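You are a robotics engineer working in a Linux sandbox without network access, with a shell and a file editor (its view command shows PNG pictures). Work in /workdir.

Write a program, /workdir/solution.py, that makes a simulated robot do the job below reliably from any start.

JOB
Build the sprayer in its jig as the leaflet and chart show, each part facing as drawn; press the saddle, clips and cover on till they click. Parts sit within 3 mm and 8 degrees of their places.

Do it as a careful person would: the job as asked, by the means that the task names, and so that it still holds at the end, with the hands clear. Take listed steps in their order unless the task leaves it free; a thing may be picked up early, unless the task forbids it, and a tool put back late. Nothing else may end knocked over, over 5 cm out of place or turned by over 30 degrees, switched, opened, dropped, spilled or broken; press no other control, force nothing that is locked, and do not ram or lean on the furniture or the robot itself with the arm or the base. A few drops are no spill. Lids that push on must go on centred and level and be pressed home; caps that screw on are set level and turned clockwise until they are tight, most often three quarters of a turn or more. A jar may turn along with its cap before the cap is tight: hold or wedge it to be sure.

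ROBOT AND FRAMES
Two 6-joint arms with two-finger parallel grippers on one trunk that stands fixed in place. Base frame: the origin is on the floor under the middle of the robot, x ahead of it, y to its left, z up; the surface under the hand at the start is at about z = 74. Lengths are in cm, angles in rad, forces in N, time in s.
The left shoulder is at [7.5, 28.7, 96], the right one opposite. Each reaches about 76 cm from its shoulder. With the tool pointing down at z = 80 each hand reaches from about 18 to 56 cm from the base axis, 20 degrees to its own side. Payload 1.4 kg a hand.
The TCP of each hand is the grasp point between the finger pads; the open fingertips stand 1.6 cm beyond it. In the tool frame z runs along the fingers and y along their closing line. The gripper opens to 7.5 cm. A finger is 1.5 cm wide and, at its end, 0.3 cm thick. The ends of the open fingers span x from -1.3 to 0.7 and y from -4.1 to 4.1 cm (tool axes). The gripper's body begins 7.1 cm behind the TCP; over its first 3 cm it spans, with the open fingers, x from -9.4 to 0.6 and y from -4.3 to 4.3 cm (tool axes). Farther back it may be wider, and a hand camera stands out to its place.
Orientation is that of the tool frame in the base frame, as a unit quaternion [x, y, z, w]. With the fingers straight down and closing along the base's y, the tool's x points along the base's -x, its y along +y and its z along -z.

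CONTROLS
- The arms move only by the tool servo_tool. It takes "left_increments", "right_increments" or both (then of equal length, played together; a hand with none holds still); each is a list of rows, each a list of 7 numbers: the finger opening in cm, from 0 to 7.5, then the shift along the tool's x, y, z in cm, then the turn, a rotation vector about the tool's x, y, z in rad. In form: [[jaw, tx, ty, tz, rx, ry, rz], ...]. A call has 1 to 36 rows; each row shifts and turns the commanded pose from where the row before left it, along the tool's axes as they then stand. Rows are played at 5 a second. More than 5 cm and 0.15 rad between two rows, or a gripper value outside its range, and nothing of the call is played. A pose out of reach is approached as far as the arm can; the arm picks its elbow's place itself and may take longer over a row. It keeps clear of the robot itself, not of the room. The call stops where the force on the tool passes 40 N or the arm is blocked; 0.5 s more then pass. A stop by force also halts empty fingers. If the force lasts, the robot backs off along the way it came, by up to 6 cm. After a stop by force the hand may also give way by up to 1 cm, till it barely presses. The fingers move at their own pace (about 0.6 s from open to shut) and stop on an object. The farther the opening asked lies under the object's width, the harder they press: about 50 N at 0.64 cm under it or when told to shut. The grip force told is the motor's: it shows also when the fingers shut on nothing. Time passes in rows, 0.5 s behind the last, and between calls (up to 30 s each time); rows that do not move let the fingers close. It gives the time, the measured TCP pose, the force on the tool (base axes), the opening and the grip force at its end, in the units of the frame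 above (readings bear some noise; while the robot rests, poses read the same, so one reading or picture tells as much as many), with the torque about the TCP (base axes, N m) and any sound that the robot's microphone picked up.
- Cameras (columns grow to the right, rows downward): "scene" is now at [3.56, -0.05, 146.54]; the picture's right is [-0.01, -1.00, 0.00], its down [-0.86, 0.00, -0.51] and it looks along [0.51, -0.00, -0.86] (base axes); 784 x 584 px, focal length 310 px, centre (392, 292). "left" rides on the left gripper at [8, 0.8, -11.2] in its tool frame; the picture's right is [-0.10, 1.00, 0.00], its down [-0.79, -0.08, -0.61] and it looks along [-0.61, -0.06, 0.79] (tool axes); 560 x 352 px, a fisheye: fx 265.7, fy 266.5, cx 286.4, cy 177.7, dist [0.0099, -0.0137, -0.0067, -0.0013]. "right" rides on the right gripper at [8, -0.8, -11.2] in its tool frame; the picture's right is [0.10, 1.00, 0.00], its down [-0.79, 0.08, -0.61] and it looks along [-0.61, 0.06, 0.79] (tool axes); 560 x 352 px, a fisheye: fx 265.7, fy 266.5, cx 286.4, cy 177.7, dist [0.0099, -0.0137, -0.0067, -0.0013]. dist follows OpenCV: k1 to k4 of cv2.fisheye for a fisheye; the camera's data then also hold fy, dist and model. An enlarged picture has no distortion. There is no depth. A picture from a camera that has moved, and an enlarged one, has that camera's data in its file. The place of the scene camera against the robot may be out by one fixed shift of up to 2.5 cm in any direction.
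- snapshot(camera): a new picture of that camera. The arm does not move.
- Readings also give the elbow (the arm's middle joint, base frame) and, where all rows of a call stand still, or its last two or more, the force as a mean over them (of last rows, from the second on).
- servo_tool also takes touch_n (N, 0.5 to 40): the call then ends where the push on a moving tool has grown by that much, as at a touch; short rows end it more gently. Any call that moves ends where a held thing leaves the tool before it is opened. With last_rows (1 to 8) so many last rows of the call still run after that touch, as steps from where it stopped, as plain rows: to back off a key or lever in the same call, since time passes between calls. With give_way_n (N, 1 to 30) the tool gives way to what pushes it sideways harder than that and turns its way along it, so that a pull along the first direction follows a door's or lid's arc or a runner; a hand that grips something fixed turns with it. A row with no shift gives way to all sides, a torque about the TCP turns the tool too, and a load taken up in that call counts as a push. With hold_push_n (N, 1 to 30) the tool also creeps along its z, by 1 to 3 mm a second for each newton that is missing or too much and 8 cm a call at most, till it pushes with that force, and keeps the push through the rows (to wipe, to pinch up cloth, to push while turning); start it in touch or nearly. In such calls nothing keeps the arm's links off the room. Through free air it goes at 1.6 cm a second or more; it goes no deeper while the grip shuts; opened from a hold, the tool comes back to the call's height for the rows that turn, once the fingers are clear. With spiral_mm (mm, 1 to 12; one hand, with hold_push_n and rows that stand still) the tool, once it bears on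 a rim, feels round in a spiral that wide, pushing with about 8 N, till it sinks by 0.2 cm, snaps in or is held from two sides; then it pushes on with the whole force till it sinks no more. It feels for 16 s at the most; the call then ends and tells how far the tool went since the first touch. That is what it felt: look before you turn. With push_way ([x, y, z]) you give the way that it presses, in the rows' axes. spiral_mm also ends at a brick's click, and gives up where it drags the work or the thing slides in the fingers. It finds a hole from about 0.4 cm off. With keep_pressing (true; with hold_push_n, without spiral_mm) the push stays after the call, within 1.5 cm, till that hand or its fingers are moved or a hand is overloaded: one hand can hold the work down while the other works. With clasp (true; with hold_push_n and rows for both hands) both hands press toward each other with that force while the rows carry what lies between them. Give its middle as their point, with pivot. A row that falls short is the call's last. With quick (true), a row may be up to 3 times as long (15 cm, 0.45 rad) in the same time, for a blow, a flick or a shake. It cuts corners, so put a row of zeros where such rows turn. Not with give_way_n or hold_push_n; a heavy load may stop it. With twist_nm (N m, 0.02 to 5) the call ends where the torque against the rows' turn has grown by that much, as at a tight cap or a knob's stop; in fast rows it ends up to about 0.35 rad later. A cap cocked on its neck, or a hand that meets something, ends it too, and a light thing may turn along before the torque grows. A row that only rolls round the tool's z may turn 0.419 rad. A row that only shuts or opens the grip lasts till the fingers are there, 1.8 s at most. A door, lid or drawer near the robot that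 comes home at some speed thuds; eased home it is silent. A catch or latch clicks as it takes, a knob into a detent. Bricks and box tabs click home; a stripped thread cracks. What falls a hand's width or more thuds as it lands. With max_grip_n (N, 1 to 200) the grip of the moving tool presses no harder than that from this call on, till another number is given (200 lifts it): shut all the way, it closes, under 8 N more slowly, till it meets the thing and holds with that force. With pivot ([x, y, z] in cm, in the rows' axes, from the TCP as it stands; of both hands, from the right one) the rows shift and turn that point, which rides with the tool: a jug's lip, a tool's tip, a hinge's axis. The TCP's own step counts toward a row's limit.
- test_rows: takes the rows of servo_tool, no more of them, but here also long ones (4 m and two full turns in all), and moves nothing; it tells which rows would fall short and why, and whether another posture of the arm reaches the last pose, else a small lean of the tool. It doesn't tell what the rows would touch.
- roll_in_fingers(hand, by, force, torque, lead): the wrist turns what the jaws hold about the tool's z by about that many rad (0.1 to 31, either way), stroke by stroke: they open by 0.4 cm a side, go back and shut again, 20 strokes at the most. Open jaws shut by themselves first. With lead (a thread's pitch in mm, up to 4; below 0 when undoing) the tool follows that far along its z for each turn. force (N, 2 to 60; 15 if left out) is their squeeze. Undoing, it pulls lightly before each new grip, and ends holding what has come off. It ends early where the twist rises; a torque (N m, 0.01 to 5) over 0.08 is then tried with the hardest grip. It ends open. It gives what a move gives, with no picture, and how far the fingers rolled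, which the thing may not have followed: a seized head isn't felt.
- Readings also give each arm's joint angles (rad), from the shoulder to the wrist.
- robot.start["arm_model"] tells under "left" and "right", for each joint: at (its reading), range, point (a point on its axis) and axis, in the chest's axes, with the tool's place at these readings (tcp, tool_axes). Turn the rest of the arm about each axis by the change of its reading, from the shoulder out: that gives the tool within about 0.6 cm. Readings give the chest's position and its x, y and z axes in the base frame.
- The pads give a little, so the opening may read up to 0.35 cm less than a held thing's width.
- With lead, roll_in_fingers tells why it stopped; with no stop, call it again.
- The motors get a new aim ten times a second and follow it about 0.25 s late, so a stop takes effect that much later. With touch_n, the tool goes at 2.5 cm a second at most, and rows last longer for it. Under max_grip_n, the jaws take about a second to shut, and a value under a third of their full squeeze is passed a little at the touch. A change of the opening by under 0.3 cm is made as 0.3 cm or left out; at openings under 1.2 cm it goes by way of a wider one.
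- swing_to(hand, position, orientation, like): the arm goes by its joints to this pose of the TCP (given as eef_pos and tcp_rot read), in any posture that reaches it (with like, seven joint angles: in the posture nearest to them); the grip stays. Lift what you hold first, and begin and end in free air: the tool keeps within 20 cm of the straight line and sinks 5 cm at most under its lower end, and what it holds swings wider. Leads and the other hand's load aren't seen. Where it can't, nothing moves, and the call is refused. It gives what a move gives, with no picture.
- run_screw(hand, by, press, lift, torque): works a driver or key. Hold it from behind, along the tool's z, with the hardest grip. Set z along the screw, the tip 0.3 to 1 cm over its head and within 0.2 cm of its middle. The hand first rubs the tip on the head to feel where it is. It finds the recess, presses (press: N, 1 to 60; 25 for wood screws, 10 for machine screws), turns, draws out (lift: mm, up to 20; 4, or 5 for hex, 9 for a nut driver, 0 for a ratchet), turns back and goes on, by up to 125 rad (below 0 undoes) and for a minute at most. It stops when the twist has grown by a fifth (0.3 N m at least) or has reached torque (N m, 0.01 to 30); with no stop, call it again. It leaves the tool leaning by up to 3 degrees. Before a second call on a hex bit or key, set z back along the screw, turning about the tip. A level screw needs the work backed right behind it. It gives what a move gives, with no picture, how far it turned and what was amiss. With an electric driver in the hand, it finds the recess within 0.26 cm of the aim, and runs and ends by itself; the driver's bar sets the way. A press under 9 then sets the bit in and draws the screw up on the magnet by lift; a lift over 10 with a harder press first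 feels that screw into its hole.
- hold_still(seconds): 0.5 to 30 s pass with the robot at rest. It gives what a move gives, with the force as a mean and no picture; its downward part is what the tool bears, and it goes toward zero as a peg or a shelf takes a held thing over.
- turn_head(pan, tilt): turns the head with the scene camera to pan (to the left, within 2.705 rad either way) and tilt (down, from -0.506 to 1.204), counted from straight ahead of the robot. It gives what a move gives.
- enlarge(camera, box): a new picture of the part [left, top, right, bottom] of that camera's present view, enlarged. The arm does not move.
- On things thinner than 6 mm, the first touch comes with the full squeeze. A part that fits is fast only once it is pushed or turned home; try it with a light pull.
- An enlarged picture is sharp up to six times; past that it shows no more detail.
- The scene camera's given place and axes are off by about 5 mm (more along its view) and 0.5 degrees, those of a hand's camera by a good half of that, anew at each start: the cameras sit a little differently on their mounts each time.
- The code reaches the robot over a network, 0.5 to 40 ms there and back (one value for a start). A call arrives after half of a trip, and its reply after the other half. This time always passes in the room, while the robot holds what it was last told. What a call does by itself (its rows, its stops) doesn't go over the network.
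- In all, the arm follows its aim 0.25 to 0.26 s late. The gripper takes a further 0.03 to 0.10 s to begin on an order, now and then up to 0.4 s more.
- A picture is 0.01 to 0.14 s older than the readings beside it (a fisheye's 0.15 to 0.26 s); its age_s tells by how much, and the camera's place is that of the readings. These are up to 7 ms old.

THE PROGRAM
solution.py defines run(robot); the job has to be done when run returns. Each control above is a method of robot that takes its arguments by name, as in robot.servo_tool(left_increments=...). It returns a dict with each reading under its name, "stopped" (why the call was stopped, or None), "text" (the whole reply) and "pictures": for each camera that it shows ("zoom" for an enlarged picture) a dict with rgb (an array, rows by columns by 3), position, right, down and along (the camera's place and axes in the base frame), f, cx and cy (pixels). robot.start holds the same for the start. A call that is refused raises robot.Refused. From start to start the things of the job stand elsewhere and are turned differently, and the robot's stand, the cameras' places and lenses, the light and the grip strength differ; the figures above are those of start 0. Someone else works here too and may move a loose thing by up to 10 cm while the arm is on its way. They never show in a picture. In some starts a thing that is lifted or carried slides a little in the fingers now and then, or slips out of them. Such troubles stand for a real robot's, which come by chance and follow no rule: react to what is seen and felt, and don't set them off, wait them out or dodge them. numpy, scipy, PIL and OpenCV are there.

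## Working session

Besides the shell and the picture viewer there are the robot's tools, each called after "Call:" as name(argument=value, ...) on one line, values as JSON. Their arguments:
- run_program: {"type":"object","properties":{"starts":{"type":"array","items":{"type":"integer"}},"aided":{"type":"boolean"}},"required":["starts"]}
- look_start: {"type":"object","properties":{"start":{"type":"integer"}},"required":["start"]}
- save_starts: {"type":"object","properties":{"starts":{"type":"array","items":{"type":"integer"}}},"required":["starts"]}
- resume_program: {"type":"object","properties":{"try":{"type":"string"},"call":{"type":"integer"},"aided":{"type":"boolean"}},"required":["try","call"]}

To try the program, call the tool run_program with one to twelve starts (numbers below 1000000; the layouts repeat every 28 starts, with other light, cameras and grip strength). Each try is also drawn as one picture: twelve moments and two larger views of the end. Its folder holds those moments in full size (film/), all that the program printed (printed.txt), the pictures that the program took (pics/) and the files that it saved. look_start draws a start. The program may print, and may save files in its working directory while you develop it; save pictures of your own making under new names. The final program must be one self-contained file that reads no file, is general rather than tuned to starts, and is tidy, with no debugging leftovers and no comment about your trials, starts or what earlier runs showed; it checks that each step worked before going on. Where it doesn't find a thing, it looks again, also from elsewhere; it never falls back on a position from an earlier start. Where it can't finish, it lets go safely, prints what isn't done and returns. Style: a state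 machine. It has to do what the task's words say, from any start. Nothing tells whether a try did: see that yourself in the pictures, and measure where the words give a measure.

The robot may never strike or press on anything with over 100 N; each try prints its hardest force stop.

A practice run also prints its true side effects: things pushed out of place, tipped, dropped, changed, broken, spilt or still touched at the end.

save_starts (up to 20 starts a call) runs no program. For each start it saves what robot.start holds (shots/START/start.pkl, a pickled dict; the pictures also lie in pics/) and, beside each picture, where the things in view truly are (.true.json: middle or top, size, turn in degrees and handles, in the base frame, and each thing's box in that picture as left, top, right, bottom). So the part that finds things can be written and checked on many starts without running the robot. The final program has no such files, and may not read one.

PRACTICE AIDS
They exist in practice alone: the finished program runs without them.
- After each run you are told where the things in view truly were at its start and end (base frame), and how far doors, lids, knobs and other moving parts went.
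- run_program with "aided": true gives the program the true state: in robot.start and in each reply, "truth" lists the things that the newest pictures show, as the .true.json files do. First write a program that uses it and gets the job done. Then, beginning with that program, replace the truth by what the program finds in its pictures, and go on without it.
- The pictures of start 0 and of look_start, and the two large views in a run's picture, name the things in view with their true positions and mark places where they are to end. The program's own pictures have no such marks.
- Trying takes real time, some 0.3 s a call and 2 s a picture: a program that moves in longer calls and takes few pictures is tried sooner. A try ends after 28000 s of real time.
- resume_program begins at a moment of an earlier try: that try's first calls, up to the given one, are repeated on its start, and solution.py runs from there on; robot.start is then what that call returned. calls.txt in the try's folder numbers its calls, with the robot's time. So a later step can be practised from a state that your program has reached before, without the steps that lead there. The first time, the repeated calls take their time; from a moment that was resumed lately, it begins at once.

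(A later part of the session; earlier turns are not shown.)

```bash
cd /workdir; cat src/j_job.py
```

```text
# ---------------------------------------------------------------- the job

GRIP_FORCE = 30


def backed_off(tool, by, up=0.0):
    return shifted(tool, up * EZ - by * tool[:3, 2])


def grip_depth(part, grip):
    """How far the tool has to back off till its fingers are clear of the part."""
    points = apply(inv(grip), skin_points(part.solid))
    near = (np.abs(points[:, 1]) < 4.5) & (points[:, 0] < 1.0) & (points[:, 0] > finger_at(points[:, 2], 1) - 0.4)
    return TIP + 0.5 - points[near, 2].min(initial=0.0)


class Job:
    """The state machine. Each state is a method that returns the next state."""

    def __init__(self, robot):
        self.robot, self.bench = robot, Bench()
        self.arms = {side: Arm(robot, name) for name, side in SIDES.items()}
        self.part, self.before = None, ()
        self.move = self.arm = self.grip = self.first_grip = None
        self.penalties, self.tries = {}, Counter()

    def run(self, state):
        while state is not None:
            checkpoint(self, state)  #dev
            try:
                state = state()
            except Stopped as stop:
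                note('STOPPED', stop, self.robot.last['text'][:300])  #dev
                state = self.give_up

    def allowed(self, what, times):
        """Counts a try at something for the present part, and tells whether it is still within its number."""
        self.tries[self.part and self.part.name, what] += 1
        return self.tries[self.part and self.part.name, what] <= times

    def overview(self):
        """A sharp picture of the whole table, with both hands out of the way."""
        relief = self.bench.relief()
        for arm in self.arms.values():
            arm.park(relief)
        wide = self.robot.snapshot(camera='scene')['pictures']['scene']
        size = np.array(wide['rgb'].shape[1::-1])
        corners = [[size / 2 + np.array([(i, j), (i + 1, j + 1)]) * size * wide['f'] / 1760 for i in range(-2, 2)]
                   for j in (-1, 0)]
        tiles = [[self.robot.enlarge(camera='scene', box=box.ravel().tolist())['pictures']['zoom'] for box in row]
                 for row in corners]
        view = View.of(dict(tiles[0][0], rgb=np.vstack([np.hstack([tile['rgb'] for tile in row]) for row in tiles])))
        view.T = View.of(wide).T
        return view

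    def set_up(self):
        bench = self.bench
        self.robot.turn_head(pan=0.0, tilt=1.0)
        view = self.overview()
        if not bench.find_jig(view):
            return self.give_up
        calibration = Calibration(self.arms, bench)
        for arm in self.arms.values():
            arm.jaw, found = 4.0, 0
            for T in calibration.viewpoints(arm):
                if found < 7:
                    arm.travel(T, bench.relief(), clearance=3.0)
                    found += calibration.observe(arm)
                    note('cal', arm.name, found, len(calibration.finger_views), bench.jig[:2, 3], np.abs(calibration.misfits(calibration.unknowns)).max())  #dev
            arm.park(bench.relief())
        note('calibration', calibration.unknowns[:12], calibration.unknowns[12:], (calibration.misfits(calibration.unknowns) ** 2).sum(1).round())  #dev
        bench.survey(view)
        note_bench(self, view)  #dev
        return self.choose

    def choose(self):
        bench = self.bench
        todo = [part for part in bench.parts if not part.built]
        if not todo:
            return self.finish
        self.part, self.before = todo[0], ()
        if self.part is bench.shell:
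            room = Relief([(SHELL.solid, bench.seat(bench.shell))])
            for i, part in enumerate(todo[1:-1], 1):
                if part.T is not None and (room.under(apply(part.T, part.solid.corners), 2.5) > TABLE_Z + 0.1).any():
                    self.part, self.before = part, todo[:i]
                    break
        return self.search if self.part.T is None else self.plan

    def search(self):
        if not self.allowed('search', 4):
            return self.give_up
        view = self.overview()
        self.bench.survey(view)
        note_bench(self, view)  #dev
        return self.choose

    def plan(self):
        if not self.allowed('plan', 12):
            return self.give_up
        self.move = plan_move(self.part, self.bench, self.penalties.get(self.part.name, 0), before=self.before)
        note_move(self)  #dev
        if self.move is None:
            return self.search
        self.arm, self.grip = self.arms[self.move.side], self.move.grip
        return self.approach

    def sighted(self, T, anew=True):
        """Where the hand's camera sees the loose part that should be at T; None if it isn't near.

        Anew, and where the view allows it, every way in which the part might lie there is considered.
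        """
        part, arm, bench = self.part, self.arm, self.bench
        kind, others = part.kind, bench.backdrop([part])
        if kind.large:
            view = arm.look(blend(arm.T, T, 0.5)[:3, 3], 13, others)
        else:
            view = arm.look(T[:3, 3], 2 * kind.reach + 1.5, others)
        if anew and not kind.large and not kind.thin and view.T[2, 2] < -0.4:
            quality, seen = sight(kind, view, T[:3, 3], bench.ground(), 0.15, T)
        else:
            doubt = 0.6 if anew else 0.2
            tilt, yaw = (0.01, 0.04) if kind.large or kind.thin else (0.02, 0.1)
            fit = fit_pose(part.solid, T, [view], spread((doubt, doubt, doubt / 2.5), (tilt, tilt, yaw)), 0.35, search=1.6 * doubt)
            quality, seen = fit.score - 0.2, fit.T
        note_fit(self, 'sight', view, part, T, seen, quality)  #dev
        return kind.nearest_twin(seen, T) if quality > 0.18 else None

    def approach(self):
        part, arm, bench, source = self.part, self.arm, self.bench, self.move.source
        relief, depth = bench.relief(), grip_depth(part, self.grip)
        self.arms[-arm.side].park(relief)
        arm.jaw = min(WIDE_OPEN, self.move.width + 2 * PICK_SPARE)
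        arm.travel(backed_off(source @ self.grip, depth + 2.5, 1.0), relief)
        for last in (False, True):
            seen = self.sighted(source, not last)
            if seen is None:
                part.T = None
                return self.search
            shift, angle = part.kind.apart(seen, source)
            part.T = source = seen
            if shift > 1.0 or angle > 0.2:
                return self.plan
            arm.reach(backed_off(source @ self.grip, 0 if last else depth), *((0.08, 0.1) if last else (0.3, 0.4)))
            note('reach', twist_between(arm.T, backed_off(source @ self.grip, 0 if last else depth), arm.T[:3, 3])[:3])  #dev
        return self.grasp

    def grasp(self):
        part, arm = self.part, self.arm
        self.grip = self.first_grip = inv(part.T) @ arm.T
        arm.clicked = False
        arm.set_jaw(0, GRIP_FORCE)
        note('gap', arm.gap, self.move.width, 'F', arm.force)  #dev
        if not -0.5 < arm.gap - self.move.width < 0.3:
            return self.let_go
        arm.line(shifted(arm.T, 2.5 * EZ))
        return self.carry if self.measure_grip(self.look_at_load(), 0.6) else self.let_go

    def held(self):
        return self.arm.T @ inv(self.grip)

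    def look_at_load(self):
        part, arm = self.part, self.arm
        middle = blend(arm.T, self.held(), 0.5 if part.kind.large else 1)[:3, 3]
        return arm.look(middle, 13 if part.kind.large else max(4.5, part.kind.reach + 1.5), self.bench.backdrop([part]))

    def measure_grip(self, view, search=0.0):
        """Measures how the part lies in the fingers, and tells whether it is there."""
        part, arm, T = self.part, self.arm, self.held()
        info = spread((0.15, 0.08, 0.15), (0.04, 0.1, 0.04), arm.T)
        fit = fit_pose(part.solid, T, [view], info, 0.3, arm.T[:3, 3], search, arm.T @ inv(self.first_grip))
        note_fit(self, 'held', view, part, T, fit.T, fit.score, count=fit.count)  #dev
        if fit.score > 0.35:
            self.grip = inv(fit.T) @ arm.T
        return fit.score > 0.35

    def anchor(self, view, T, first):
        """Corrects the arm's bias by where a view shows the shell, or the jig; the part in work is at T."""
        bench, arm = self.bench, self.arm
        solid, base = (SHELL.solid, bench.shell.T) if bench.shell.built else (JIG, bench.jig)
        others, views, doubt = view.others, [view], 0.35 if first else 0.12
        if first and not self.part.kind.large:
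            views.insert(0, arm.look(blend(T, base, 0.3)[:3, 3], 13, others[:-1]))
        for each in views:
            each.others = [thing for thing in others if thing[0] is not solid] + [(self.part.solid, T)]
        fit = fit_pose(solid, base, views, spread(doubt, doubt / 30), 0.25, arm.T[:3, 3], 1.5 * doubt)
        note_fit(self, 'base', views[0], None, base, fit.T, fit.score, solid, count=fit.count)  #dev
        view.others = others
        if fit.score > 0.3:
            arm.correct(base @ inv(fit.T), view)
        return fit.score > 0.3

    def carry(self):
        part, arm, move = self.part, self.arm, self.move
        arm.travel(shifted(move.target, (self.mouth() + 1.5) * EZ) @ self.grip, self.bench.relief([part]),
                   apply(inv(self.grip), skin_points(part.solid)[::3]))
        return self.put_down if move.stop == 'table' else self.align

    def seat_error(self, offset=(0, 0, 0)):
        """The twist that would take the held part to its target, or so far from it."""
        held = self.held()
        return twist_between(held, self.part.kind.nearest_twin(shifted(self.move.target, offset), held), held[:3, 3])

    def bottom(self):
        """How far below its target the part will come to rest."""
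        return (self.move.target - self.bench.seat(self.part))[2, 3] if self.move.stop == 'seat' else 0.0

    def mouth(self):
        """How far above its target the part begins to enter its seat or slot."""
        entry = {'seat': self.part.kind.entry, 'slot': CHARGER.entry, 'table': 0.0}[self.move.stop]
        return max(0.0, entry - self.bottom())

    def align(self):
        """Brings the part just over the mouth of its seat."""
        part, arm = self.part, self.arm
        offset = (0.35 + self.mouth()) * EZ
        for looks in range(4):
            view = self.look_at_load()
            if not (self.measure_grip(view, 0.3) and self.anchor(view, self.held(), not looks)):
                return self.give_up
            error = self.seat_error(offset)
            note('align', error[:3], error[3:] / DEG)  #dev
            arm.settle(moved(arm.T, error, self.held()[:3, 3]), 0.04, 0.25)
            note('  left', self.seat_error(offset)[:3], self.seat_error(offset)[3:] / DEG)  #dev
            if norm(error[:2]) < 0.15 and abs(error[2]) < 0.4 and norm(error[3:]) * part.kind.reach < 0.25:
                break
        return self.insert

    def lower(self):
        """Lowers the part to its target with a light push, and tells how far above it the part stays."""
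        arm = self.arm
        bottom = -self.bottom() * EZ
        arm.line(shifted(arm.T, (self.seat_error(bottom)[2] - 0.1) * EZ), 0.4)
        note('down', self.seat_error()[:3], arm.force)  #dev
        for _ in range(2):
            if self.seat_error(bottom)[2] < -0.03 and arm.force[2] < 4:
                arm.push(-1.5 * EZ, arm.T[:3, 3])
                note('push', self.seat_error()[:3], arm.force)  #dev
        view = self.look_at_load()
        self.measure_grip(view, 0.3)
        self.anchor(view, self.held(), False)
        note('inserted', self.seat_error()[:3], self.seat_error()[3:] / DEG)  #dev
        return -self.seat_error()[2]

    def insert(self):
        """Puts the part in; where it catches, it is tried a little aside, mostly along the camera's sight."""
        arm, mouth = self.arm, self.mouth()
        sight_line = (self.held() - arm.camera())[:3, 3]
        ahead = unit(sight_line * (1, 1, 0))
        for along, across in ((0, 0), (0.25, 0), (-0.25, 0), (0, 0.17), (0, -0.17), (0.5, 0), (-0.5, 0)):
            if along or across:
                arm.relax()
                offset = along * ahead + across * np.cross(EZ, ahead) + (0.35 + mouth) * EZ
                arm.line(shifted(arm.T, 0.4 * EZ), 0.6)
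                arm.settle(moved(arm.T, self.seat_error(offset), self.held()[:3, 3]), 0.04, 0.25)
            if self.lower() < max(0.25, mouth - 0.3):
                break
        return self.release

    def put_down(self):
        part, arm, target = self.part, self.arm, self.move.target
        if not self.measure_grip(self.look_at_load(), 0.3):
            return self.give_up
        T = part.kind.nearest_twin(target @ self.move.grip @ inv(self.grip), target)
        level = part.kind.levelled(T)[0] if part.kind.levelled(target)[1] < 0.05 else T
        floor = apply(target, part.solid.corners)[:, 2].min()
        goal = part.kind.lying(level[:3, :3], (*level[:2, 3], floor)) @ inv(T) @ target @ self.move.grip
        arm.reach(shifted(goal, 0.5 * EZ), 0.3, 0.3)
        arm.line(shifted(goal, -0.2 * EZ), 0.5)
        note('down', twist_between(arm.T, goal, goal[:3, 3]), arm.force)  #dev
        return self.release

    def release(self):
        part, arm = self.part, self.arm
        part.T, part.clicked, tool = self.held(), arm.clicked, arm.T
        arm.relax()
        arm.set_jaw(self.move.width + 2 * (PICK_SPARE if self.move.stop == 'table' else RELEASE_SPARE))
        note('released', arm.gap, twist_between(tool, arm.T, tool[:3, 3]))  #dev
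        depth = grip_depth(part, self.grip)
        arm.line(backed_off(tool, depth), 0.8)
        arm.line(backed_off(tool, depth + 1.5, 1.0))
        return self.check if self.move.stop == 'seat' else self.relocate

    def relocate(self):
        part = self.part
        part.T = self.sighted(part.T)
        return self.choose

    def let_go(self):
        arm = self.arm
        tool = arm.T
        arm.set_jaw(max(arm.gap, self.move.width) + 2 * PICK_SPARE)
        arm.line(backed_off(tool, 4, 1.0))
        self.part.T = None
        return self.search

    def go(self, side, tool):
        """Takes an empty hand to a pose, with the other one out of its way."""
        relief, self.arm = self.bench.relief(), self.arms[side]
        self.arms[-side].park(relief)
        self.arm.travel(tool, relief)

    def look_at_seat(self):
        part, arm, seat = self.part, self.arm, self.bench.seat(self.part)
        view = arm.look(blend(arm.T, seat, 0.7 if part.kind.large else 1)[:3, 3], 14 if part.kind.large else 5.5,
                        self.bench.backdrop([part]))
        return [view] if self.anchor(view, part.T, True) else []

    def check(self):
        """Measures how the part lies in its seat; in doubt, from more sides."""
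        part, bench = self.part, self.bench
        seat, views = part.kind.nearest_twin(bench.seat(part), part.T), self.look_at_seat()
        for looks in range(3):
            found = looks and plan_view(seat[:3, 3], bench.relief(), 20, [self.arm.side],
                                        [unit(seat[:3, 3] - view.T[:3, 3]) for view in views])
            if found:
                self.go(*found)
                views = self.look_at_seat() + views
            if not views:
                continue
            fit = max((fit_pose(part.solid, T, views, spread(0.25, 0.08), 0.3, search=search, mean=seat)
                       for T, search in ((seat, 0), (part.T, 0.6))), key=lambda fit: fit.score)
            shift, angle = part.kind.apart(fit.T, seat)
            note_fit(self, 'placed', views[0], part, seat, fit.T, fit.score, count=fit.count)  #dev
            note('CHECK', part.name, shift, angle / DEG)  #dev
            seen = fit.score > 0.4 and fit.count > 40
            if seen and shift < 0.2 + 0.03 * looks and angle < 5 * DEG and (part.clicked or not part.kind.snaps):
                part.T, part.built = fit.T if part is bench.shell else bench.seat(part), True
                return self.choose
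            if seen and (looks or part.kind.snaps and not part.clicked):
                part.T = fit.T
                near = norm((fit.T - seat)[:2, 3]) < 0.4 and angle < 20 * DEG
                return self.press if near and self.allowed(('press', self.tries[part.name, 'plan']), 2) else self.plan
        part.T = self.sighted(part.T)
        return self.choose

    def press(self):
        """Presses the part down with shut fingertips: one that snaps till it clicks, any other lightly."""
        part, bench = self.part, self.bench
        for spot in part.kind.press_at:
            point = apply(part.kind.nearest_twin(part.T, bench.seat(part)), spot)
            side, tool = plan_press(point, bench.relief())
            arm = self.arms[side]
            arm.jaw, arm.clicked = 0.0, False
            self.go(side, shifted(tool, 2 * EZ))
            note('press', arm.name, _desc(side, tool))  #dev
            self.look_at_seat()
            arm.reach(shifted(tool, 0.5 * EZ), 0.08, 0.2)
            arm.line(shifted(tool, -0.1 * EZ), 0.5)
            note('touch', (arm.T - tool)[:3, 3], arm.force)  #dev
            touching = arm.command
            for _ in range(7 if part.kind.snaps else 1):
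                if not arm.clicked:
                    arm.push(-4.0 * EZ, point)
                    note('push', (arm.T - tool)[:3, 3], arm.force, arm.clicked)  #dev
            arm.play([touching], 1.0)
            arm.line(shifted(tool, 2 * EZ))
            part.clicked |= arm.clicked
            if arm.clicked:
                break
        arm.set_jaw(4.0)
        return self.check

    def finish(self):
        for arm in self.arms.values():
            arm.park(self.bench.relief())

    def give_up(self):
        print('Not done:', ', '.join(part.name for part in self.bench.parts if not part.built))


def run(robot):
    robot = Recorder(robot)  #dev
    if resumed(robot): return  #dev
    job = Job(robot)
    job.run(job.set_up)
```

```bash
cd /workdir; cat src/i_hand.py src/g_bench.py
```

```text
# ---------------------------------------------------------------- moving an arm and looking with its camera

# For each joint: its backlash, how far its friction lets it trail its command, and its stiffness in N cm.
PLAY = np.array([0.002, 0, 0, 0, 0.002, 0])
TRAIL = np.array([0.002, 0.0065, 0.005, 0.004, 0.004, 0.003])
STIFFNESS = np.array([8000, 8000, 8000, 1000, 1000, 1000])
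WIDE_OPEN = 7.5


class Stopped(Exception):
    """A move did not run to its end."""


class Arm:
    """One arm. Its poses are corrected by the calibration, and near the work by a bias that the camera measures."""

    def __init__(self, robot, name):
        self.robot, self.name, self.side = robot, name, SIDES[name]
        self.offsets, self.mount, self.bias = np.zeros(6), camera_mount(self.side), pose()
        lens = robot.start['pictures'][name]
        self.lens = lens['f'], np.array([lens['cx'], lens['cy']]), np.array(lens['rgb'].shape[1::-1])
        self.links = None
        self.read(robot.start)
        self.command = self.motors
        self.jaw, self.parked, self.clicked = WIDE_OPEN, False, False

    def read(self, reply):
        """Takes the joint angles, refined by the finer reading of the tool's place."""
        angles = np.delete(reply[self.name + '_joint angles'], 2)
        place = np.array(reply[self.name + '_eef_pos'])
        J = jacobian(self.side, angles, place)[:3]
        miss = place - forward(self.side, angles)[:3, 3]
        self.motors = angles + J.T @ np.linalg.solve(J @ J.T + 200 * np.eye(3), miss)
        self.links = self.motors if self.links is None else np.clip(self.links, self.motors - PLAY, self.motors + PLAY)
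        self.gap, self.force = reply[self.name + '_finger_gap'], np.array(reply[self.name + '_contact_force'])

    @property
    def joints(self):
        return self.links + self.offsets

    @property
    def T(self):
        return self.bias @ forward(self.side, self.joints)

    def send(self, rows, **options):
        for first in range(0, len(rows), 36):
            reply = self.robot.servo_tool(**{self.name + '_increments': rows[first:first + 36]}, **options)
            self.read(reply)
            self.clicked |= 'click' in reply['text'].lower()
            note_reply(reply)  #dev
            if reply['stopped'] or 'out of reach' in reply['text']:
                self.command = self.motors
                raise Stopped(reply['stopped'])

    def play(self, commands, pace, rest=1):
        """Commands the motors through these angles, easing in and out, at up to pace cm a row."""
        commands = np.vstack([self.command, np.clip(commands, JOINT_LO + 0.03, JOINT_HI - 0.03)])
        tools = forward(self.side, commands)
        cost = [max(norm(step[:3, 3]) / pace, norm(rotvec(step)) / min(0.12, 0.06 * pace), 1e-6)
                for step in inv(tools[:-1]) @ tools[1:]]
        marks, count = np.r_[0, np.cumsum(cost)], math.ceil(sum(cost))
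        speeds = np.r_[0.3, 0.7, np.ones(count - 2), 0.7, 0.3] if count > 1 else np.ones(1)
        times = np.r_[0, np.cumsum(speeds)] * marks[-1] / speeds.sum()
        tools = forward(self.side, np.stack([np.interp(times, marks, angles) for angles in commands.T], 1))
        rows = [[self.jaw, *step[:3, 3].tolist(), *rotvec(step).tolist()] for step in inv(tools[:-1]) @ tools[1:]]
        self.command, self.parked = commands[-1], False
        self.send(rows + [[self.jaw] + [0.0] * 6] * rest)

    def follow(self, waypoints, pace):
        """Moves the joints through these angles; each first takes up its backlash and its friction."""
        lead = self.motors - self.links + np.clip(self.command - self.motors, -TRAIL, TRAIL)
        commands, last = [], self.joints
        for joints in waypoints:
            lead = np.where(np.abs(joints - last) > 2e-4, np.sign(joints - last) * (TRAIL + 0.8 * PLAY), lead)
            commands += [last - self.offsets + lead] * (not commands) + [joints - self.offsets + lead]
            last = joints
        self.play(commands, pace)

    def relax(self):
        """Takes back whatever push the command still has."""
        self.play([self.motors + np.clip(self.command - self.motors, -TRAIL, TRAIL)], 1.0, 0)

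    def line(self, goal, pace=1.2):
        """Moves the tool in a straight line."""
        start = self.T
        tools = np.array([blend(start, goal, f) for f in np.linspace(0, 1, 2 + int(norm((goal - start)[:3, 3])))[1:]])
        self.follow(inverse(self.side, inv(self.bias) @ tools)[0], pace)

    def wrist_turn(self, shift, yaw=0.0):
        """The turn of the last three joints that shifts the tool over the table and turns it about the vertical."""
        J = jacobian(self.side, self.joints, self.T[:3, 3])[[0, 1, 5], 3:] * [[1], [1], [8]]
        return np.r_[0, 0, 0, np.linalg.solve(J.T @ J + 2 * np.eye(3), J.T @ [shift[0], shift[1], 8 * yaw])]

    def settle(self, goal, within=0.05, height=0.15):
        """Corrects the tool's place till it is at the goal; the last bit is left to the wrist."""
        for _ in range(5):
            error = twist_between(self.T, goal, goal[:3, 3])
            if abs(error[2]) > height or norm(error[:2]) > 0.35 or norm(error[3:5]) > 0.025:
                self.line(goal)
            elif norm(error[:2]) > within or abs(error[5]) > 0.008:
                self.follow([self.joints + self.wrist_turn(error, error[5])], 1.0)
            else:
                return

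    def reach(self, goal, within=0.05, height=0.15):
        self.line(goal)
        self.settle(goal, within, height)

    def travel(self, goal, relief, load=np.zeros((0, 3)), clearance=2.0):
        """Swings to a pose by the joints, lifting the hand and its load over what stands in the way."""
        self.bias = pose()
        fingers = [finger_cloud(gap, 0, FINGER_CORNERS) for gap in (self.gap, self.jaw)]
        cloud = np.vstack([BODY_POINTS[self.side], *fingers, load])
        share = np.linspace(0, 1, 61)[:, None]
        direct = forward(self.side, self.joints + share * (inverse(self.side, goal)[0] - self.joints))
        inward = unit((shoulder(self.side) - direct[:, :3, 3]) * (1, 1, 0)) * np.sin(np.pi * share)
        routes = []
        for pull in (0, 5, 10, 15):
            tools = shifted(direct, pull * inward)
            lift = np.maximum(0, relief.sunk(apply(tools, cloud), 1.2) + clearance)
            routes.append((lift.max() + 0.2 * pull, tools, lift))
        _, tools, lift = min(routes, key=lambda route: route[0])
        height = np.pad(tools[:, 2, 3] + lift, 1, 'edge')
        height = np.max([height[:-2], height[1:-1], height[2:]], 0)
        tools[:, 2, 3] = np.minimum(np.maximum.accumulate(height), np.maximum.accumulate(height[::-1])[::-1])
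        self.follow(inverse(self.side, np.concatenate([tools, [goal]]))[0], 3.0 if len(load) else 4.2)

    def park(self, relief):
        """Moves the hand out of the other's way and out of the scene camera's view."""
        if not self.parked:
            self.travel(pose(DOWN, (24, 58 * self.side, 100)), relief, clearance=4.0)
            self.parked = True

    def set_jaw(self, opening, force=None):
        self.jaw = float(np.clip(opening, 0, WIDE_OPEN))
        self.send([[self.jaw] + [0.0] * 6] * 3, **({'max_grip_n': force} if force else {}))

    def push(self, force, point, pace=0.8):
        """Sets the command as far beyond the present one as it takes to press on a point with this force."""
        torques = jacobian(self.side, self.joints, point)[:3].T @ force
        self.play(self.command + np.linspace(0, 1, 5)[1:, None] * torques / STIFFNESS, pace, 2)

    def correct(self, change, view):
        """Takes it that the hand, and the view that it has just taken, truly lie changed by so much."""
        self.bias, view.T = change @ self.bias, change @ view.T
        view.others[-1] = self.hand()

    def hand(self):
        return hand_solid(max(self.gap, 0)), self.T

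    def camera(self):
        return self.T @ self.mount

    def look(self, point, radius, others):
        """An enlarged view of what lies within a radius of a point, with the things known to be in it."""
        to = apply(inv(self.camera()), point)
        f, centre, size = self.lens
        half = np.array([f * min(0.62, math.atan(radius / norm(to))), 10])
        centre = np.clip(centre + f * angle_between(to, EZ) * unit(to[:2]), half, size - half)
        box = np.rint(np.r_[centre - half, centre + half]).astype(int).tolist()
        view = View.of(self.robot.enlarge(camera=self.name, box=box)['pictures']['zoom'])
        view.T, view.others = self.camera(), others + [self.hand()]
        return view


# ---------------------------------------------------------------- calibration

Glimpse = namedtuple('Glimpse', 'arm links whiten camera')


class Calibration:
    """Finds the joints' offsets, the cameras' mounts and the jig's place from views of the jig and the fingers."""
    POSTURES = [(15, 0, 0, 12), (5, 0, 55, 11), (20, 0, -60, 10), (35, 0, 10, 8), (0, 18, -35, 8), (25, -15, 85, 8),
                (30, 15, -90, 8), (-10, -15, 15, 8), (25, 0, 35, 9), (25, 0, -30, 9), (40, 0, 60, 9), (40, 0, -60, 9)]
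    DOUBT = np.r_[np.tile(np.repeat([0.035, 0.25, 0.006], [6, 3, 3]), 2), 2.0, 2.0, 0.015]

    def __init__(self, arms, bench):
        self.arms, self.bench, self.first_guess = arms, bench, bench.jig
        self.jig_views, self.finger_views = [], []
        self.unknowns = np.zeros(len(self.DOUBT))

    def viewpoints(self, arm):
        """Poses over the jig, turned many ways, from which the hand's camera looks at it."""
        for tilt, roll, yaw, height in self.POSTURES:
            middle = self.bench.jig[:3, 3]
            heading = math.atan2(*(middle - shoulder(arm.side))[1::-1])
            rot = rz(heading) @ ry(-tilt * DEG) @ rx(arm.side * roll * DEG) @ rz(arm.side * yaw * DEG) @ DOWN
            camera = pose(rot, height * EZ) @ camera_mount(arm.side)
            aim = camera[:3, 3] - camera[:3, 2] * camera[2, 3] / camera[2, 2]
            T = pose(rot, middle - 0.7 * aim + height * EZ)
            q, slack = inverse(arm.side, T)
            if slack > 1.5 and np.minimum(q - JOINT_LO, JOINT_HI - q).min() > 0.12:
                yield T

    def observe(self, arm):
        """Measures the jig and the fingers from where the arm stands; tells whether the jig was found."""
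        jig = self.bench.jig
        view = arm.look(jig[:3, 3], 15, [(TABLE, pose()), (JIG, jig)])
        hand, view.others = view.others[2], [view.others[0], view.others[2]]
        small, tcp = view.cut(np.zeros(2), view.size, 0.5), arm.T[:3, 3]
        fit = fit_pose(JIG, jig, [small], spread(2.5, 0.08), reach=1.5, pivot=tcp, search=3.5, most=400)
        for reach, picture in ((0.6, small), (0.2, view)):
            fit = fit_pose(JIG, fit.T, [picture], spread(2.5, 0.08), reach=reach, pivot=tcp)
        if fit.score < 0.45:
            return False
        self.jig_views.append(Glimpse(arm, arm.links, self.whitener(fit, 0.05, 0.002), inv(fit.T) @ view.T))
        view.others = [(TABLE, pose()), (JIG, fit.T)]
        fit = fit_pose(*hand, [view], spread(0.4, 0.02), reach=0.25, pivot=tcp, search=0.6)
        if fit.score > 0.5 and fit.count > 20:
            self.finger_views.append(Glimpse(arm, arm.links, self.whitener(fit, 0.1, 0.03), inv(fit.T) @ view.T))
        self.solve()
        return True

    @staticmethod
    def whitener(fit, shift, rot):
        return np.linalg.inv(np.linalg.cholesky(np.linalg.inv(fit.info) + np.linalg.inv(spread(shift, rot))))

    def adopt(self, unknowns):
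        for arm, own in zip(self.arms.values(), unknowns[:24].reshape(2, 12)):
            arm.offsets, arm.mount = own[:6], camera_mount(arm.side) @ pose(turn(own[9:]), own[6:9])
        self.bench.jig = moved(self.first_guess, np.r_[unknowns[24:26], 0, 0, 0, unknowns[26]], self.first_guess[:3, 3])

    def misfits(self, unknowns):
        self.adopt(unknowns)
        rows = []
        for views in (self.jig_views, self.finger_views):
            for arm, links, whiten, camera in views:
                tool = forward(arm.side, links + arm.offsets)
                seen = (self.bench.jig if views is self.jig_views else tool) @ camera
                rows.append(whiten @ twist_between(tool @ arm.mount, seen, tool[:3, 3]))
        return np.array(rows)

    def solve(self):
        weights = 1.0
        for _ in range(3):
            misfits = self.misfits(self.unknowns)
            slopes = np.stack([((self.misfits(self.unknowns + 0.01 * step) - misfits) * weights).ravel() / 0.01
                               for step in np.diag(self.DOUBT)], 1)
            change = np.linalg.solve(slopes.T @ slopes + np.eye(len(self.DOUBT)),
                                     -slopes.T @ (misfits * weights).ravel() - self.unknowns / self.DOUBT)
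            self.unknowns = self.unknowns + change * self.DOUBT
            weights = 1 / np.sqrt(1 + (self.misfits(self.unknowns) ** 2).sum(1, keepdims=True) / 25)


# ---------------------------------------------------------------- what is believed of the bench

ROBOT_FRONT, ROBOT_PLATE_Z = 19.5, 91.0


class Part:
    """One part of the sprayer: where it is, if that is known, and whether it is built in."""

    def __init__(self, name, kind):
        self.name, self.kind, self.solid = name, kind, kind.solid
        self.T, self.built, self.clicked = None, False, False

    def middle(self):
        return apply(self.T, self.solid.middle)


class Bench:
    """The jig, the kitting boards, the parts, and what stands behind them."""

    def __init__(self):
        self.parts = [Part(name, kind) for name, kind in LEAFLET]
        self.shell = self.parts[0]
        self.jig, self.boards = None, {}
        self.scene_camera = None
        self.top, self.walls = None, Relief().height
        self.walls[:round((ROBOT_FRONT - Relief.LOW[0]) / Relief.CELL)] = ROBOT_PLATE_Z

    def seat(self, part):
        """The pose that a part has when it is built in."""
        shell = self.shell.T if self.shell.built else self.jig @ pose(at=SHELL_IN_JIG)
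        return shell @ pose(at=SEATS.get(part.name, (0, 0, 0)))

    def things(self, but=()):
        return ([(JIG, self.jig)] * (self.jig is not None) + [(KITTING_BOARDS[side], T) for side, T in self.boards.items()]
                + [(p.solid, p.T) for p in self.parts if p.T is not None and p not in but])

    def backdrop(self, but=()):
        return [(TABLE, pose())] + self.things(but)

    def relief(self, but=(), built=()):
        """The height of everything, with some parts left out and some as if they were built in."""
        relief = Relief(self.things(but) + [(p.solid, self.seat(p)) for p in built])
        np.maximum(relief.height, self.walls, out=relief.height)
        return relief

    def ground(self):
        """What a small part can come to lie on."""
        plates = [(Solid(KITTING_BOARDS[side].pieces[:1]), T) for side, T in self.boards.items()]
        return Relief([(JIG, self.jig)] + plates + [(p.solid, p.T) for p in self.parts
                                                    if p.T is not None and (p.kind.large or p.built)])

    def on_table(self, points):
        """How far inside the table's free top each point lies."""
        index = np.rint((points[..., :2] - Relief.LOW) / Plan.CELL).astype(int)
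        index = np.clip(index, 0, np.array(self.top.shape) - 1)
        return self.top[index[..., 0], index[..., 1]]

    def find_jig(self, view):
        """Finds the jig in the scene camera's view and takes it as the measure of level and height."""
        plan = Plan(view)
        fits = plan.find(JIG, TABLE_Z + PLATE, np.arange(-30, 31, 5) * DEG, np.zeros(plan.table.shape, bool),
                         [(TABLE, pose())], spread((2, 2, 1.5), (0.01, 0.01, 0.06)))
        if not fits or fits[0].score < 0.4:
            return False
        seen = fits[0].T
        jig = moved(seen, np.r_[0, 0, 0, rotvec(aligning(seen[:3, 2], EZ))], view.T[:3, 3])
        self.jig = shifted(jig, EZ * (TABLE_Z + PLATE - jig[2, 3]))
        self.scene_camera = inv(seen) @ view.T
        return True

    def find_large(self, view):
        """Finds the loose large things and the free part of the table's top."""
        plan = Plan(view)
        self.boards = {}
        loose = [p for p in self.parts if p.kind.large and not p.built]
        for part in loose:
            part.T = None
        taken = plan.cover(np.zeros(plan.table.shape, np.uint8), JIG, self.jig)
        for which in loose[::-1] + list(KITTING_BOARDS):
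            solid = which.solid if which in loose else KITTING_BOARDS[which]
            fits = plan.find(solid, TABLE_Z - solid.lo[2], np.arange(0, 360, 6) * DEG, taken,
                             self.backdrop(), spread((1.5, 1.5, 0.3), (0.03, 0.03, 0.06)))
            if fits and fits[0].score > 0.55:
                T = settled(solid, fits[0].T, view.T[:3, 3], Relief())
                plan.cover(taken, solid, T)
                if which in loose:
                    which.T = T
                else:
                    self.boards[which] = fit_pose(solid, pose(aligning(T[:3, 2], EZ) @ T[:3, :3], (*T[:2, 3], TABLE_Z + 0.8)),
                                                  [view.around(T[:3, 3], 16)], spread((1, 1, 0.01), (1e-3, 1e-3, 0.03))).T
        if self.top is None:
            self.outline(plan.table | (taken > 0), plan)

    def outline(self, free, plan):
        """Takes the free top from a map of it; what borders on it at the back is kept clear of."""
        free = cv2.morphologyEx(free.astype(np.uint8), cv2.MORPH_CLOSE, np.ones((5, 5)))
        free = cv2.morphologyEx(free, cv2.MORPH_OPEN, np.ones((7, 7)))
        edge = max(cv2.findContours(free, cv2.RETR_EXTERNAL, cv2.CHAIN_APPROX_SIMPLE)[0], key=cv2.contourArea)
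        free = cv2.drawContours(np.zeros_like(free), [edge], -1, 1, cv2.FILLED)
        free = cv2.morphologyEx(free, cv2.MORPH_CLOSE, np.ones((17, 17)))
        self.top = cv2.distanceTransform(free, cv2.DIST_L2, 3) * plan.CELL
        behind = cv2.distanceTransform(1 - free, cv2.DIST_L2, 3) * plan.CELL * (plan.x[:, None] > 55)
        walls = (TABLE_Z + np.minimum(4 * behind, 30)).astype(np.float32)
        self.walls = np.maximum(self.walls, cv2.resize(walls, self.walls.shape[::-1]))

    def find_small(self, view, parts):
        """Looks for these small parts in a view; those that it doesn't show are left unknown."""
        for part in parts:
            part.T = None
        view.others = self.backdrop()
        kinds = [part.kind for part in parts]
        for part, seen in zip(parts, find_parts(kinds, view, self.ground(), lambda p: self.on_table(p) > 0)):
            part.T = seen and seen.T

    def survey(self, view):
        view.T = self.jig @ self.scene_camera
        small = [p for p in self.parts if not p.kind.large and not p.built]
        for part in small:
            part.T = None
        self.find_large(view)
        self.find_small(view, small)
```

```bash
cd /workdir; cat src/h_plan.py
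```

```text
# ---------------------------------------------------------------- ways to hold a part

Grips = namedtuple('Grips', 'T width cost')
TIP = FINGER[0, 0]
FINGER_CORNERS = np.array([(x, share * outer, z, share) for z, back, front, _, outer in FINGER[:4]
                           for x in (back, front) for share in (0, 1)])


def patch_points(patches):
    grids = [np.meshgrid(*(np.linspace(lo, hi, 1 + round((hi - lo) / 0.14)) for lo, hi in patch)) for patch in patches]
    return np.vstack([np.stack(grid, -1).reshape(-1, 2) for grid in grids])


@functools.cache
def skin_points(solid):
    """Points along all edges of a solid."""
    step = 0.5 if solid.radius > 8 else 0.25
    counts = 2 + (np.linalg.norm(solid.edges[:, 1] - solid.edges[:, 0], axis=1) / step).astype(int)
    points = np.vstack([np.linspace(a, b, n) for (a, b), n in zip(solid.edges, counts)])
    return points[np.unique(np.rint(1.5 * points / step), axis=0, return_index=True)[1]]


def under_finger(x, z, grow):
    """Whether points lie within a finger's outline, grown by so much."""
    return (z < TIP + grow) & (x < finger_at(z, 2) + grow) & (x > finger_at(z, 1) - 1.3 * grow)


def finger_places(kind, face, own, weight, width):
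    """Good places (x, z, cost) of the TCP on a face; all points are given along the tool's axes."""
    step = 0.8 if kind.large else 0.35
    sideways = np.arange(math.floor(face[:, 0].min() / step), face[:, 0].max() / step + 1.5) * step
    depths = np.arange(face[:, 2].min() + 0.26, min(face[:, 2].max() + 0.8, face[:, 2].min() + 5.5), 0.2) - TIP
    x0, z0 = (a.reshape(-1, 1) for a in np.meshgrid(sideways, depths))
    x, z = face[:, 0] - x0, face[:, 2] - z0
    touch, sure = under_finger(x, z, 0) & (z > -1), under_finger(x, z, -0.22) & (z > -1)
    count = np.maximum(touch.sum(1), 1)
    middle = touch @ face[:, ::2] / count[:, None]
    size = np.sqrt(np.maximum(touch @ (face[:, ::2] ** 2).sum(1) / count - (middle ** 2).sum(1), 1e-4))
    lever = np.linalg.norm(middle - weight[::2], axis=1)
    cost = (0.35 / size + 1.2 * (1 - sure.sum(1) / count) ** 2 + 0.25 * np.abs(middle[:, 1] - z0[:, 0] - 1.0)
            + (0.12 * (lever + abs(weight[1])) if kind.large else 0.5 * lever))
    rows = np.flatnonzero((sure.sum(1) > 1) & (size > 0.17))
    aside = np.abs(own[:, 1]) - width / 2
    near = (aside > 0.03) & (aside < 3.2)
    x, z = own[near, 0] - x0[rows], own[near, 2] - z0[rows]
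    rows = rows[~(under_finger(x, z, 0.12) & (aside[near] < finger_at(z, 4) + 0.55)).any(1)]
    rows = rows[np.argsort(cost[rows])]
    rows = rows[cost[rows] < cost[rows].min(initial=9) + 1.6]
    return [(x0[k, 0], z0[k, 0], cost[k]) for depth in depths for k in rows[z0[rows, 0] == depth][:4]]


@functools.cache
def grips_of(kind):
    """Tool poses in the part's frame that hold it, their widths, and a cost that is low for firm ones."""
    found = []
    for pad, flip, pitch in itertools.product(kind.pads, (1, -1), np.arange(48) * np.pi / 24):
        u, v = np.delete(np.eye(3), pad.axis, 0)
        y, z = flip * np.eye(3)[pad.axis], math.cos(pitch) * u + math.sin(pitch) * v
        if kind.large and z[2] > -0.6:
            continue
        rot, width = np.c_[np.cross(y, z), y, z], pad.span[1] - pad.span[0]
        centre = np.eye(3)[pad.axis] * sum(pad.span) / 2
        points = patch_points(pad.patches) @ [u, v] + centre, skin_points(kind.solid), kind.weight_at
        by_edges = kind.thin and width > 1
        for x, depth, cost in finger_places(kind, *((p - centre) @ rot for p in points), width):
            found.append((pose(rot, centre + rot @ (x, 0, depth)), width, cost + 2.5 * by_edges))
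    return Grips(*map(np.array, zip(*found)))


def finger_cloud(width, spare, points=FINGER_POINTS):
    """Points over the room that both fingers need to open from a width by so much a side."""
    y = width / 2 + points[:, 1] + spare * points[:, 3]
    return np.vstack([np.c_[points[:, 0], way * y, points[:, 2]] for way in (-1, 1)])


def crowding(relief, points, levels):
    """For each set of points: infinite where the first margin isn't kept, else a cost for the others."""
    cost = np.where(relief.sunk(points, levels[0][0]) > -levels[0][1], np.inf, 0)
    rows = np.flatnonzero(cost == 0)
    for margin, weight in levels[1:]:
        cost[rows] += weight * np.clip(relief.sunk(points[rows], margin) / margin + 1, 0, 1)
    return cost


def in_chunks(rows):
    return np.array_split(rows, 1 + len(rows) // 1000)


def posture_cost(side, tools, relief):
    """How awkward tool poses are for an arm: its reach, its joints' ends, its camera's view, room for its body."""
    q, slack = inverse(side, tools)
    margin = np.minimum(q - JOINT_LO, JOINT_HI - (0, 0, 0, 0.12, 0, 0) - q).min(-1)
    camera_height = tools[:, 2, :3] @ camera_mount(side)[:3, 3]
    cost = (np.where((slack > 0.7) & (margin > 0.09), 0, np.inf) + 0.25 * np.maximum(0, 3.0 - slack) ** 2
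            + 12 * np.maximum(0, 0.35 - margin) ** 2 + 1.5 * (1 + tools[:, 2, 2]) + 3 * tools[:, 2, 1] ** 2
            + 0.2 * np.maximum(0, 6.5 - camera_height) + 0.06 * np.maximum(0, -side * tools[:, 1, 3] - 8))
    for rows in in_chunks(np.flatnonzero(np.isfinite(cost))):
        cost[rows] += crowding(relief, apply(tools[rows], BODY_POINTS[side]), [(0.5, 0.4), (1.5, 1.2)])
    return cost


def finger_cost(tools, widths, spare, relief, points=FINGER_POINTS):
    """How crowded the fingers are in these tool poses."""
    cost = np.zeros(len(tools))
    for width in np.unique(widths):
        rows = np.flatnonzero(widths == width)
        cost[rows] = crowding(relief, apply(tools[rows], finger_cloud(width, spare, FINGER_CORNERS[:8])), [(0, 0.05)])
        for chunk in in_chunks(rows[cost[rows] == 0]):
            cloud = apply(tools[chunk], finger_cloud(width, spare, points))
            cost[chunk] = crowding(relief, cloud, [(0, 0.05), (0.2, 2.0), (0.5, 0.6)])
    return cost


# ---------------------------------------------------------------- planning a part's way to its seat

Move = namedtuple('Move', 'side grip width source target stop cost')
ARMS = (1, -1)
PICK_SPARE, RELEASE_SPARE = 0.4, 0.22
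REGRIP_COST, GOOD_ENOUGH = 3.0, 7.0


def least(values, groups, count):
    """The least of the values in each numbered group, along the last axis."""
    out = np.full(values.shape[:-1] + (count,), np.inf)
    for row, source in zip(out.reshape(-1, count), values.reshape(len(out.reshape(-1, count)), -1)):
        np.minimum.at(row, groups, source)
    return out


class Place:
    """Poses of a part that would all do, each at an extra cost, and the wanted grips that come from above."""

    def __init__(self, kind, poses, extras=0.0, wanted=True):
        grips, ups = grips_of(kind), poses[:, 2, :3].T
        fit = (grips.T[:, :3, 2] @ ups < -0.55) & (np.abs(grips.T[:, :3, 1] @ ups) < 0.72)
        self.grip, self.variant = np.nonzero(fit & np.reshape(wanted, (-1, 1)))
        self.poses, self.count = poses, len(grips.T)
        self.tools, self.widths = poses[self.variant] @ grips.T[self.grip], grips.width[self.grip]
        self.entries = np.tile(np.broadcast_to(extras, len(poses))[self.variant], (2, 1))

    def rate(self, relief, spare):
        """The cost of holding the part here, by arm and grip."""
        self.entries += [posture_cost(side, self.tools, relief) for side in ARMS]
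        rows = np.flatnonzero(np.isfinite(self.entries).any(0))
        self.entries[:, rows] += finger_cost(self.tools[rows], self.widths[rows], spare, relief)
        return least(self.entries, self.grip, self.count)

    def pose_for(self, arm, grip):
        rows = np.flatnonzero(self.grip == grip)
        return self.poses[self.variant[rows[self.entries[arm, rows].argmin()]]]


class Stand(Place):
    """A way to lie on a level surface, to be tried quickly at many stations; like grips are tried as one."""

    def __init__(self, kind, poses, extras, spare):
        super().__init__(kind, poses, extras)
        self.extras = extras
        room = finger_cost(shifted(self.tools, TABLE_Z * EZ), self.widths, spare, Relief(), FINGER_CORNERS)
        rows = np.flatnonzero(np.isfinite(room))
        self.grip, self.own = self.grip[rows], self.entries[0, rows] + room[rows]
        looks = np.rint(np.c_[self.tools[rows, :3, 1] * 9, self.tools[rows, :3, 2] * 12, self.tools[rows, :2, 3] / 3])
        _, first, self.group = np.unique(looks, axis=0, return_index=True, return_inverse=True)
        self.tools, self.group = self.tools[rows[first]], self.group.ravel()
        self.variant = self.widths = self.entries = None

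    def postures(self, arm, groups, stations, relief):
        tools = (stations[:, None] @ self.tools[groups]).reshape(-1, 4, 4)
        return posture_cost(ARMS[arm], tools, relief).reshape(len(stations), len(groups))

    def by_station(self, grip_costs, stations, relief):
        """The least cost at each station, given what each arm and grip costs elsewhere."""
        best = np.full(len(stations), np.inf)
        for arm, costs in enumerate(least(self.own + grip_costs[:, self.grip], self.group, len(self.tools))):
            groups = np.flatnonzero(np.isfinite(costs))
            groups = groups[np.argsort(costs[groups])[:200]]
            best = np.minimum(best, (self.postures(arm, groups, stations, relief) + costs[groups]).min(1, initial=np.inf))
        return best

    def by_grip(self, station_costs, stations, relief):
        """The least cost of each arm and grip, given what each station costs afterwards."""
        rows = np.argsort(station_costs)[:80]
        groups = np.arange(len(self.tools))
        costs = np.array([(self.postures(arm, groups, stations[rows], relief) + station_costs[rows, None]).min(0, initial=np.inf)
                          for arm in (0, 1)])
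        return least(self.own + costs[:, self.group], self.grip, self.count)


@functools.lru_cache(2)
def stands_of(kind):
    """For each steady way to lie: how the part may be put down so, and how taken up."""
    stands = []
    for lie in kind.lies:
        rest = kind.lying(lie)
        corners, weight = apply(rest, kind.solid.corners), apply(rest, kind.weight_at)
        foot = cv2.convexHull(corners[corners[:, 2] < 0.03, :2].astype(np.float32))
        footing = cv2.pointPolygonTest(foot, tuple(weight[:2].tolist()), True) / weight[2]
        rolls = kind.round_axis is not None and abs(lie[2, kind.round_axis]) < 0.5
        if footing > 0.25 or rolls or kind.large:
            leans = [np.eye(3)] + [spin(axis, way * 0.2) for axis in (0, 1) for way in (-1, 1)
                                   if footing > 0.5 and kind.round_axis is None and not kind.large]
            put = np.concatenate([kind.lying(lean @ lie) @ kind.twins for lean in leans])
            extras = np.repeat([0.0] + [1.2] * (len(leans) - 1), len(kind.twins)) + 1.0 * (footing < 0.4 and not rolls)
            stands.append((Stand(kind, put, extras, PICK_SPARE), Stand(kind, rest @ kind.twins, 0.0, PICK_SPARE)))
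    return [(put, take) for put, take in stands if len(put.tools) and len(take.tools)]


def stations_for(kind, bench, relief, parking):
    """Frames on free level spots, turned every way; for parking, away from the jig."""
    step = 4.0 if kind.large else 1.0
    spots = np.stack(np.meshgrid(np.arange(24, 62, step), np.arange(-50, 50, step), TABLE_Z), -1).reshape(-1, 3)
    turns = pose(rz(np.arange(24) * np.pi / 12))
    if kind.large:
        stations = (pose(at=spots)[:, None] @ turns).reshape(-1, 4, 4)
        feet = apply(stations, skin_points(kind.solid)[::12])
        free = (relief.under(feet, 1.5).max(1) < TABLE_Z + 0.1) & (bench.on_table(feet).min(1) > 1)
        return stations[free][::1 + free.sum() // 400]
    radius = round(kind.reach + 1.2, 1)
    spots[:, 2] = relief.under(spots, radius)
    free = (spots[:, 2] - relief.under(spots, -radius) < 0.1) & (spots[:, 2] < TABLE_Z + 1.1)
    free &= bench.on_table(spots) > radius + 1.5
    if parking:
        free &= (np.abs(apply(inv(bench.jig), spots)[:, :2]) > (11.3 + radius, 13.1 + radius)).any(1)
    spots = spots[free]
    merit = (sum(2.0 * (relief.under(spots, radius + more) < spots[:, 2] + 1.1) for more in (1.5, 3.0))
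             - 0.12 * np.abs(spots[:, 0] - 38) - 0.04 * np.abs(spots[:, 1]))
    chosen = []
    for spot in spots[np.argsort(-merit)]:
        if len(chosen) < 10 and all(norm(spot - other) > 8 for other in chosen):
            chosen.append(spot)
    return (pose(at=np.reshape(chosen, (-1, 1, 3))) @ turns).reshape(-1, 4, 4)


def seat_place(part, bench):
    """Where the hand may let go of a part: in its seat, or a little above it."""
    kind, seat = part.kind, bench.seat(part)
    rises = [kind.entry] if kind.snaps and not kind.large else [0.0] if kind.large else [0.0, 0.15, 0.3]
    rises += [0.45, 0.6] * (kind is JET)
    poses = np.concatenate([shifted(seat, rise * EZ) @ kind.twins for rise in rises])
    return Place(kind, poses, np.repeat(5 * (np.array(rises) - rises[0]), len(kind.twins)))


def slots_for(part, bench):
    """Poses in which a board can stand for a while in an empty slot of the shell, facing either way."""
    if not (part.kind.thin and bench.shell.built):
        return []
    slot = bench.shell.T @ pose(at=SEATS['control board' if part.kind is CONTROL else 'charging board'])
    slot = slot @ pose(rz(np.pi / 2 * (part.kind is LAMP)), (part.solid.hi[2] - CHARGER.solid.hi[2]) * EZ)
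    return [T for T in (slot, slot @ pose(rz(np.pi))) if part.kind.apart(T, bench.seat(part))[1] > 1]


def plan_move(part, bench, penalties, before=()):
    """The next move of a part toward its seat, by way of free spots if need be; None if there is none.

    penalties adds to the cost of each arm and grip. With before, these parts are to be built in first,
    and the part only gets out of their way.
    """
    kind, grips = part.kind, grips_of(part.kind)
    now = bench.relief([part])
    later = bench.relief([part, *before], before) if before else now
    source = Place(kind, part.T @ kind.twins)
    start = source.rate(now, PICK_SPARE) + grips.cost + penalties
    if not np.isfinite(start).any():
        return None

    def cheapest(place, costs, stop):
        arm, grip = np.unravel_index((start + costs).argmin(), start.shape)
        total = start[arm, grip] + costs[arm, grip]
        if np.isfinite(total):
            return [Move(ARMS[arm], grips.T[grip], grips.width[grip], source.pose_for(arm, grip),
                         place.pose_for(arm, grip), stop, total)]
        return []

    seat = seat_place(part, bench)
    onward = direct = seat.rate(later, RELEASE_SPARE) + 3.0 * (kind.thin & (grips.width > 1))
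    moves = [] if before else cheapest(seat, onward, 'seat')
    if moves and moves[0].cost < GOOD_ENOUGH:
        return moves[0]
    for T in slots_for(part, bench):
        slot = Place(kind, T[None])
        rest = (Place(kind, T[None]).rate(now, PICK_SPARE) + grips.cost + direct).min()
        costs = slot.rate(now, RELEASE_SPARE) + rest + REGRIP_COST
        moves += cheapest(slot, costs, 'slot')
        onward = np.minimum(onward, costs)
    both = bench.relief([part], before) if before else now
    stations = stations_for(kind, bench, both, bool(before))
    for _ in range(3 if len(stations) else 0):
        onward = onward + grips.cost + REGRIP_COST
        ahead = [(put, take, take.by_station(onward, stations, later)) for put, take in stands_of(kind)]
        ahead = [entry for entry in ahead if np.isfinite(entry[2]).any()]
        trials = []
        for put, take, rest in ahead:
            rows = np.flatnonzero(np.isfinite(rest))
            totals = put.by_station(start, stations[rows], now) + rest[rows]
            trials += [(total, stations[k], put, take) for total, k in zip(totals, rows) if np.isfinite(total)]
        tried = []
        for total, station, put, take in sorted(trials, key=lambda trial: trial[0]):
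            if len(tried) > 11 or total > min([move.cost for move in moves], default=np.inf) - 0.3:
                break
            if sum(norm(station[:3, 3] - other[:3, 3]) < 1 for other in tried) < 3:
                tried.append(station)
                leaving = Place(kind, station @ take.poses, wanted=np.isfinite(onward).any(0))
                arriving = Place(kind, station @ put.poses, put.extras, np.isfinite(start).any(0))
                rest = (leaving.rate(later, PICK_SPARE) + onward).min()
                moves += cheapest(arriving, arriving.rate(now, PICK_SPARE) + rest, 'table')
        if moves or not ahead:
            break
        onward = np.min([put.by_grip(rest, stations, later) for put, _, rest in ahead], 0)
    return min(moves, key=lambda move: move.cost, default=None)


# ---------------------------------------------------------------- postures for looking and pressing

def tool_turns(side, point):
    """Many ways to turn a hand that works at a point, with its fingers more or less down."""
    heading = math.atan2(*(point - shoulder(side))[1::-1])
    tilt, roll, yaw = (a.ravel() * DEG for a in np.meshgrid(np.arange(-30, 61, 5), (-20, 0, 20), np.arange(-105, 106, 15)))
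    return rz(heading) @ ry(-tilt) @ rx(roll) @ rz(yaw) @ DOWN


def plan_view(point, relief, distance, sides, earlier=()):
    """An arm and a pose from which its camera looks freely down at a point, unlike the earlier lines of sight."""
    options = []
    for side in sides:
        rots, mount = tool_turns(side, point), camera_mount(side)
        rays = rots @ mount[:3, :3] @ unit((0, -0.2, 1))
        eyes = point - distance * rays
        tools = pose(rots, eyes - rots @ mount[:3, 3])
        line = point - rays[:, None] * np.arange(1.5, 9, 0.3)[:, None]
        cost = posture_cost(side, tools, relief) + 5 * rays[:, 2] + 4 * np.clip(relief.sunk(line, 0.3) + 0.5, 0, 1.5)
        cost += crowding(relief, apply(tools, finger_cloud(4, 0, FINGER_CORNERS)), [(1.2, 1.5)])
        cost += sum(3 * np.clip(1 - np.linalg.norm(rays - ray, axis=1) / 0.8, 0, 1) for ray in earlier)
        options.append((cost.min(), side, tools[cost.argmin()]))
    cost, side, tool = min(options, key=lambda option: option[0])
    return (side, tool) if np.isfinite(cost) else None


def plan_press(point, relief):
    """An arm and a pose in which its shut fingertips stand on a point and pressing twists its wrist least."""
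    options, tips = [], finger_cloud(0, 0, FINGER_CORNERS[:4])
    for side in ARMS:
        rots = tool_turns(side, point)
        corners = tips @ np.swapaxes(rots, 1, 2)
        bearing = np.exp(-(corners[..., 2:] - corners[..., 2:].min(1, keepdims=True)) / 0.08)
        offsets = (corners * bearing).sum(1) / bearing.sum(1)
        offsets[:, 2] = corners[..., 2].min(1)
        tools = pose(rots, point - offsets)
        _, joints, axes = chain(side, inverse(side, tools)[0])
        levers = np.linalg.norm(np.cross(axes, point - joints)[:, 3:, 2], axis=1)
        cost = posture_cost(side, tools, relief) + 0.25 * levers + finger_cost(shifted(tools, 0.3 * EZ), 0 * levers, 0, relief)
        options.append((cost.min(), side, tools[cost.argmin()]))
    cost, side, tool = min(options, key=lambda option: option[0])
    return (side, tool) if np.isfinite(cost) else None
```

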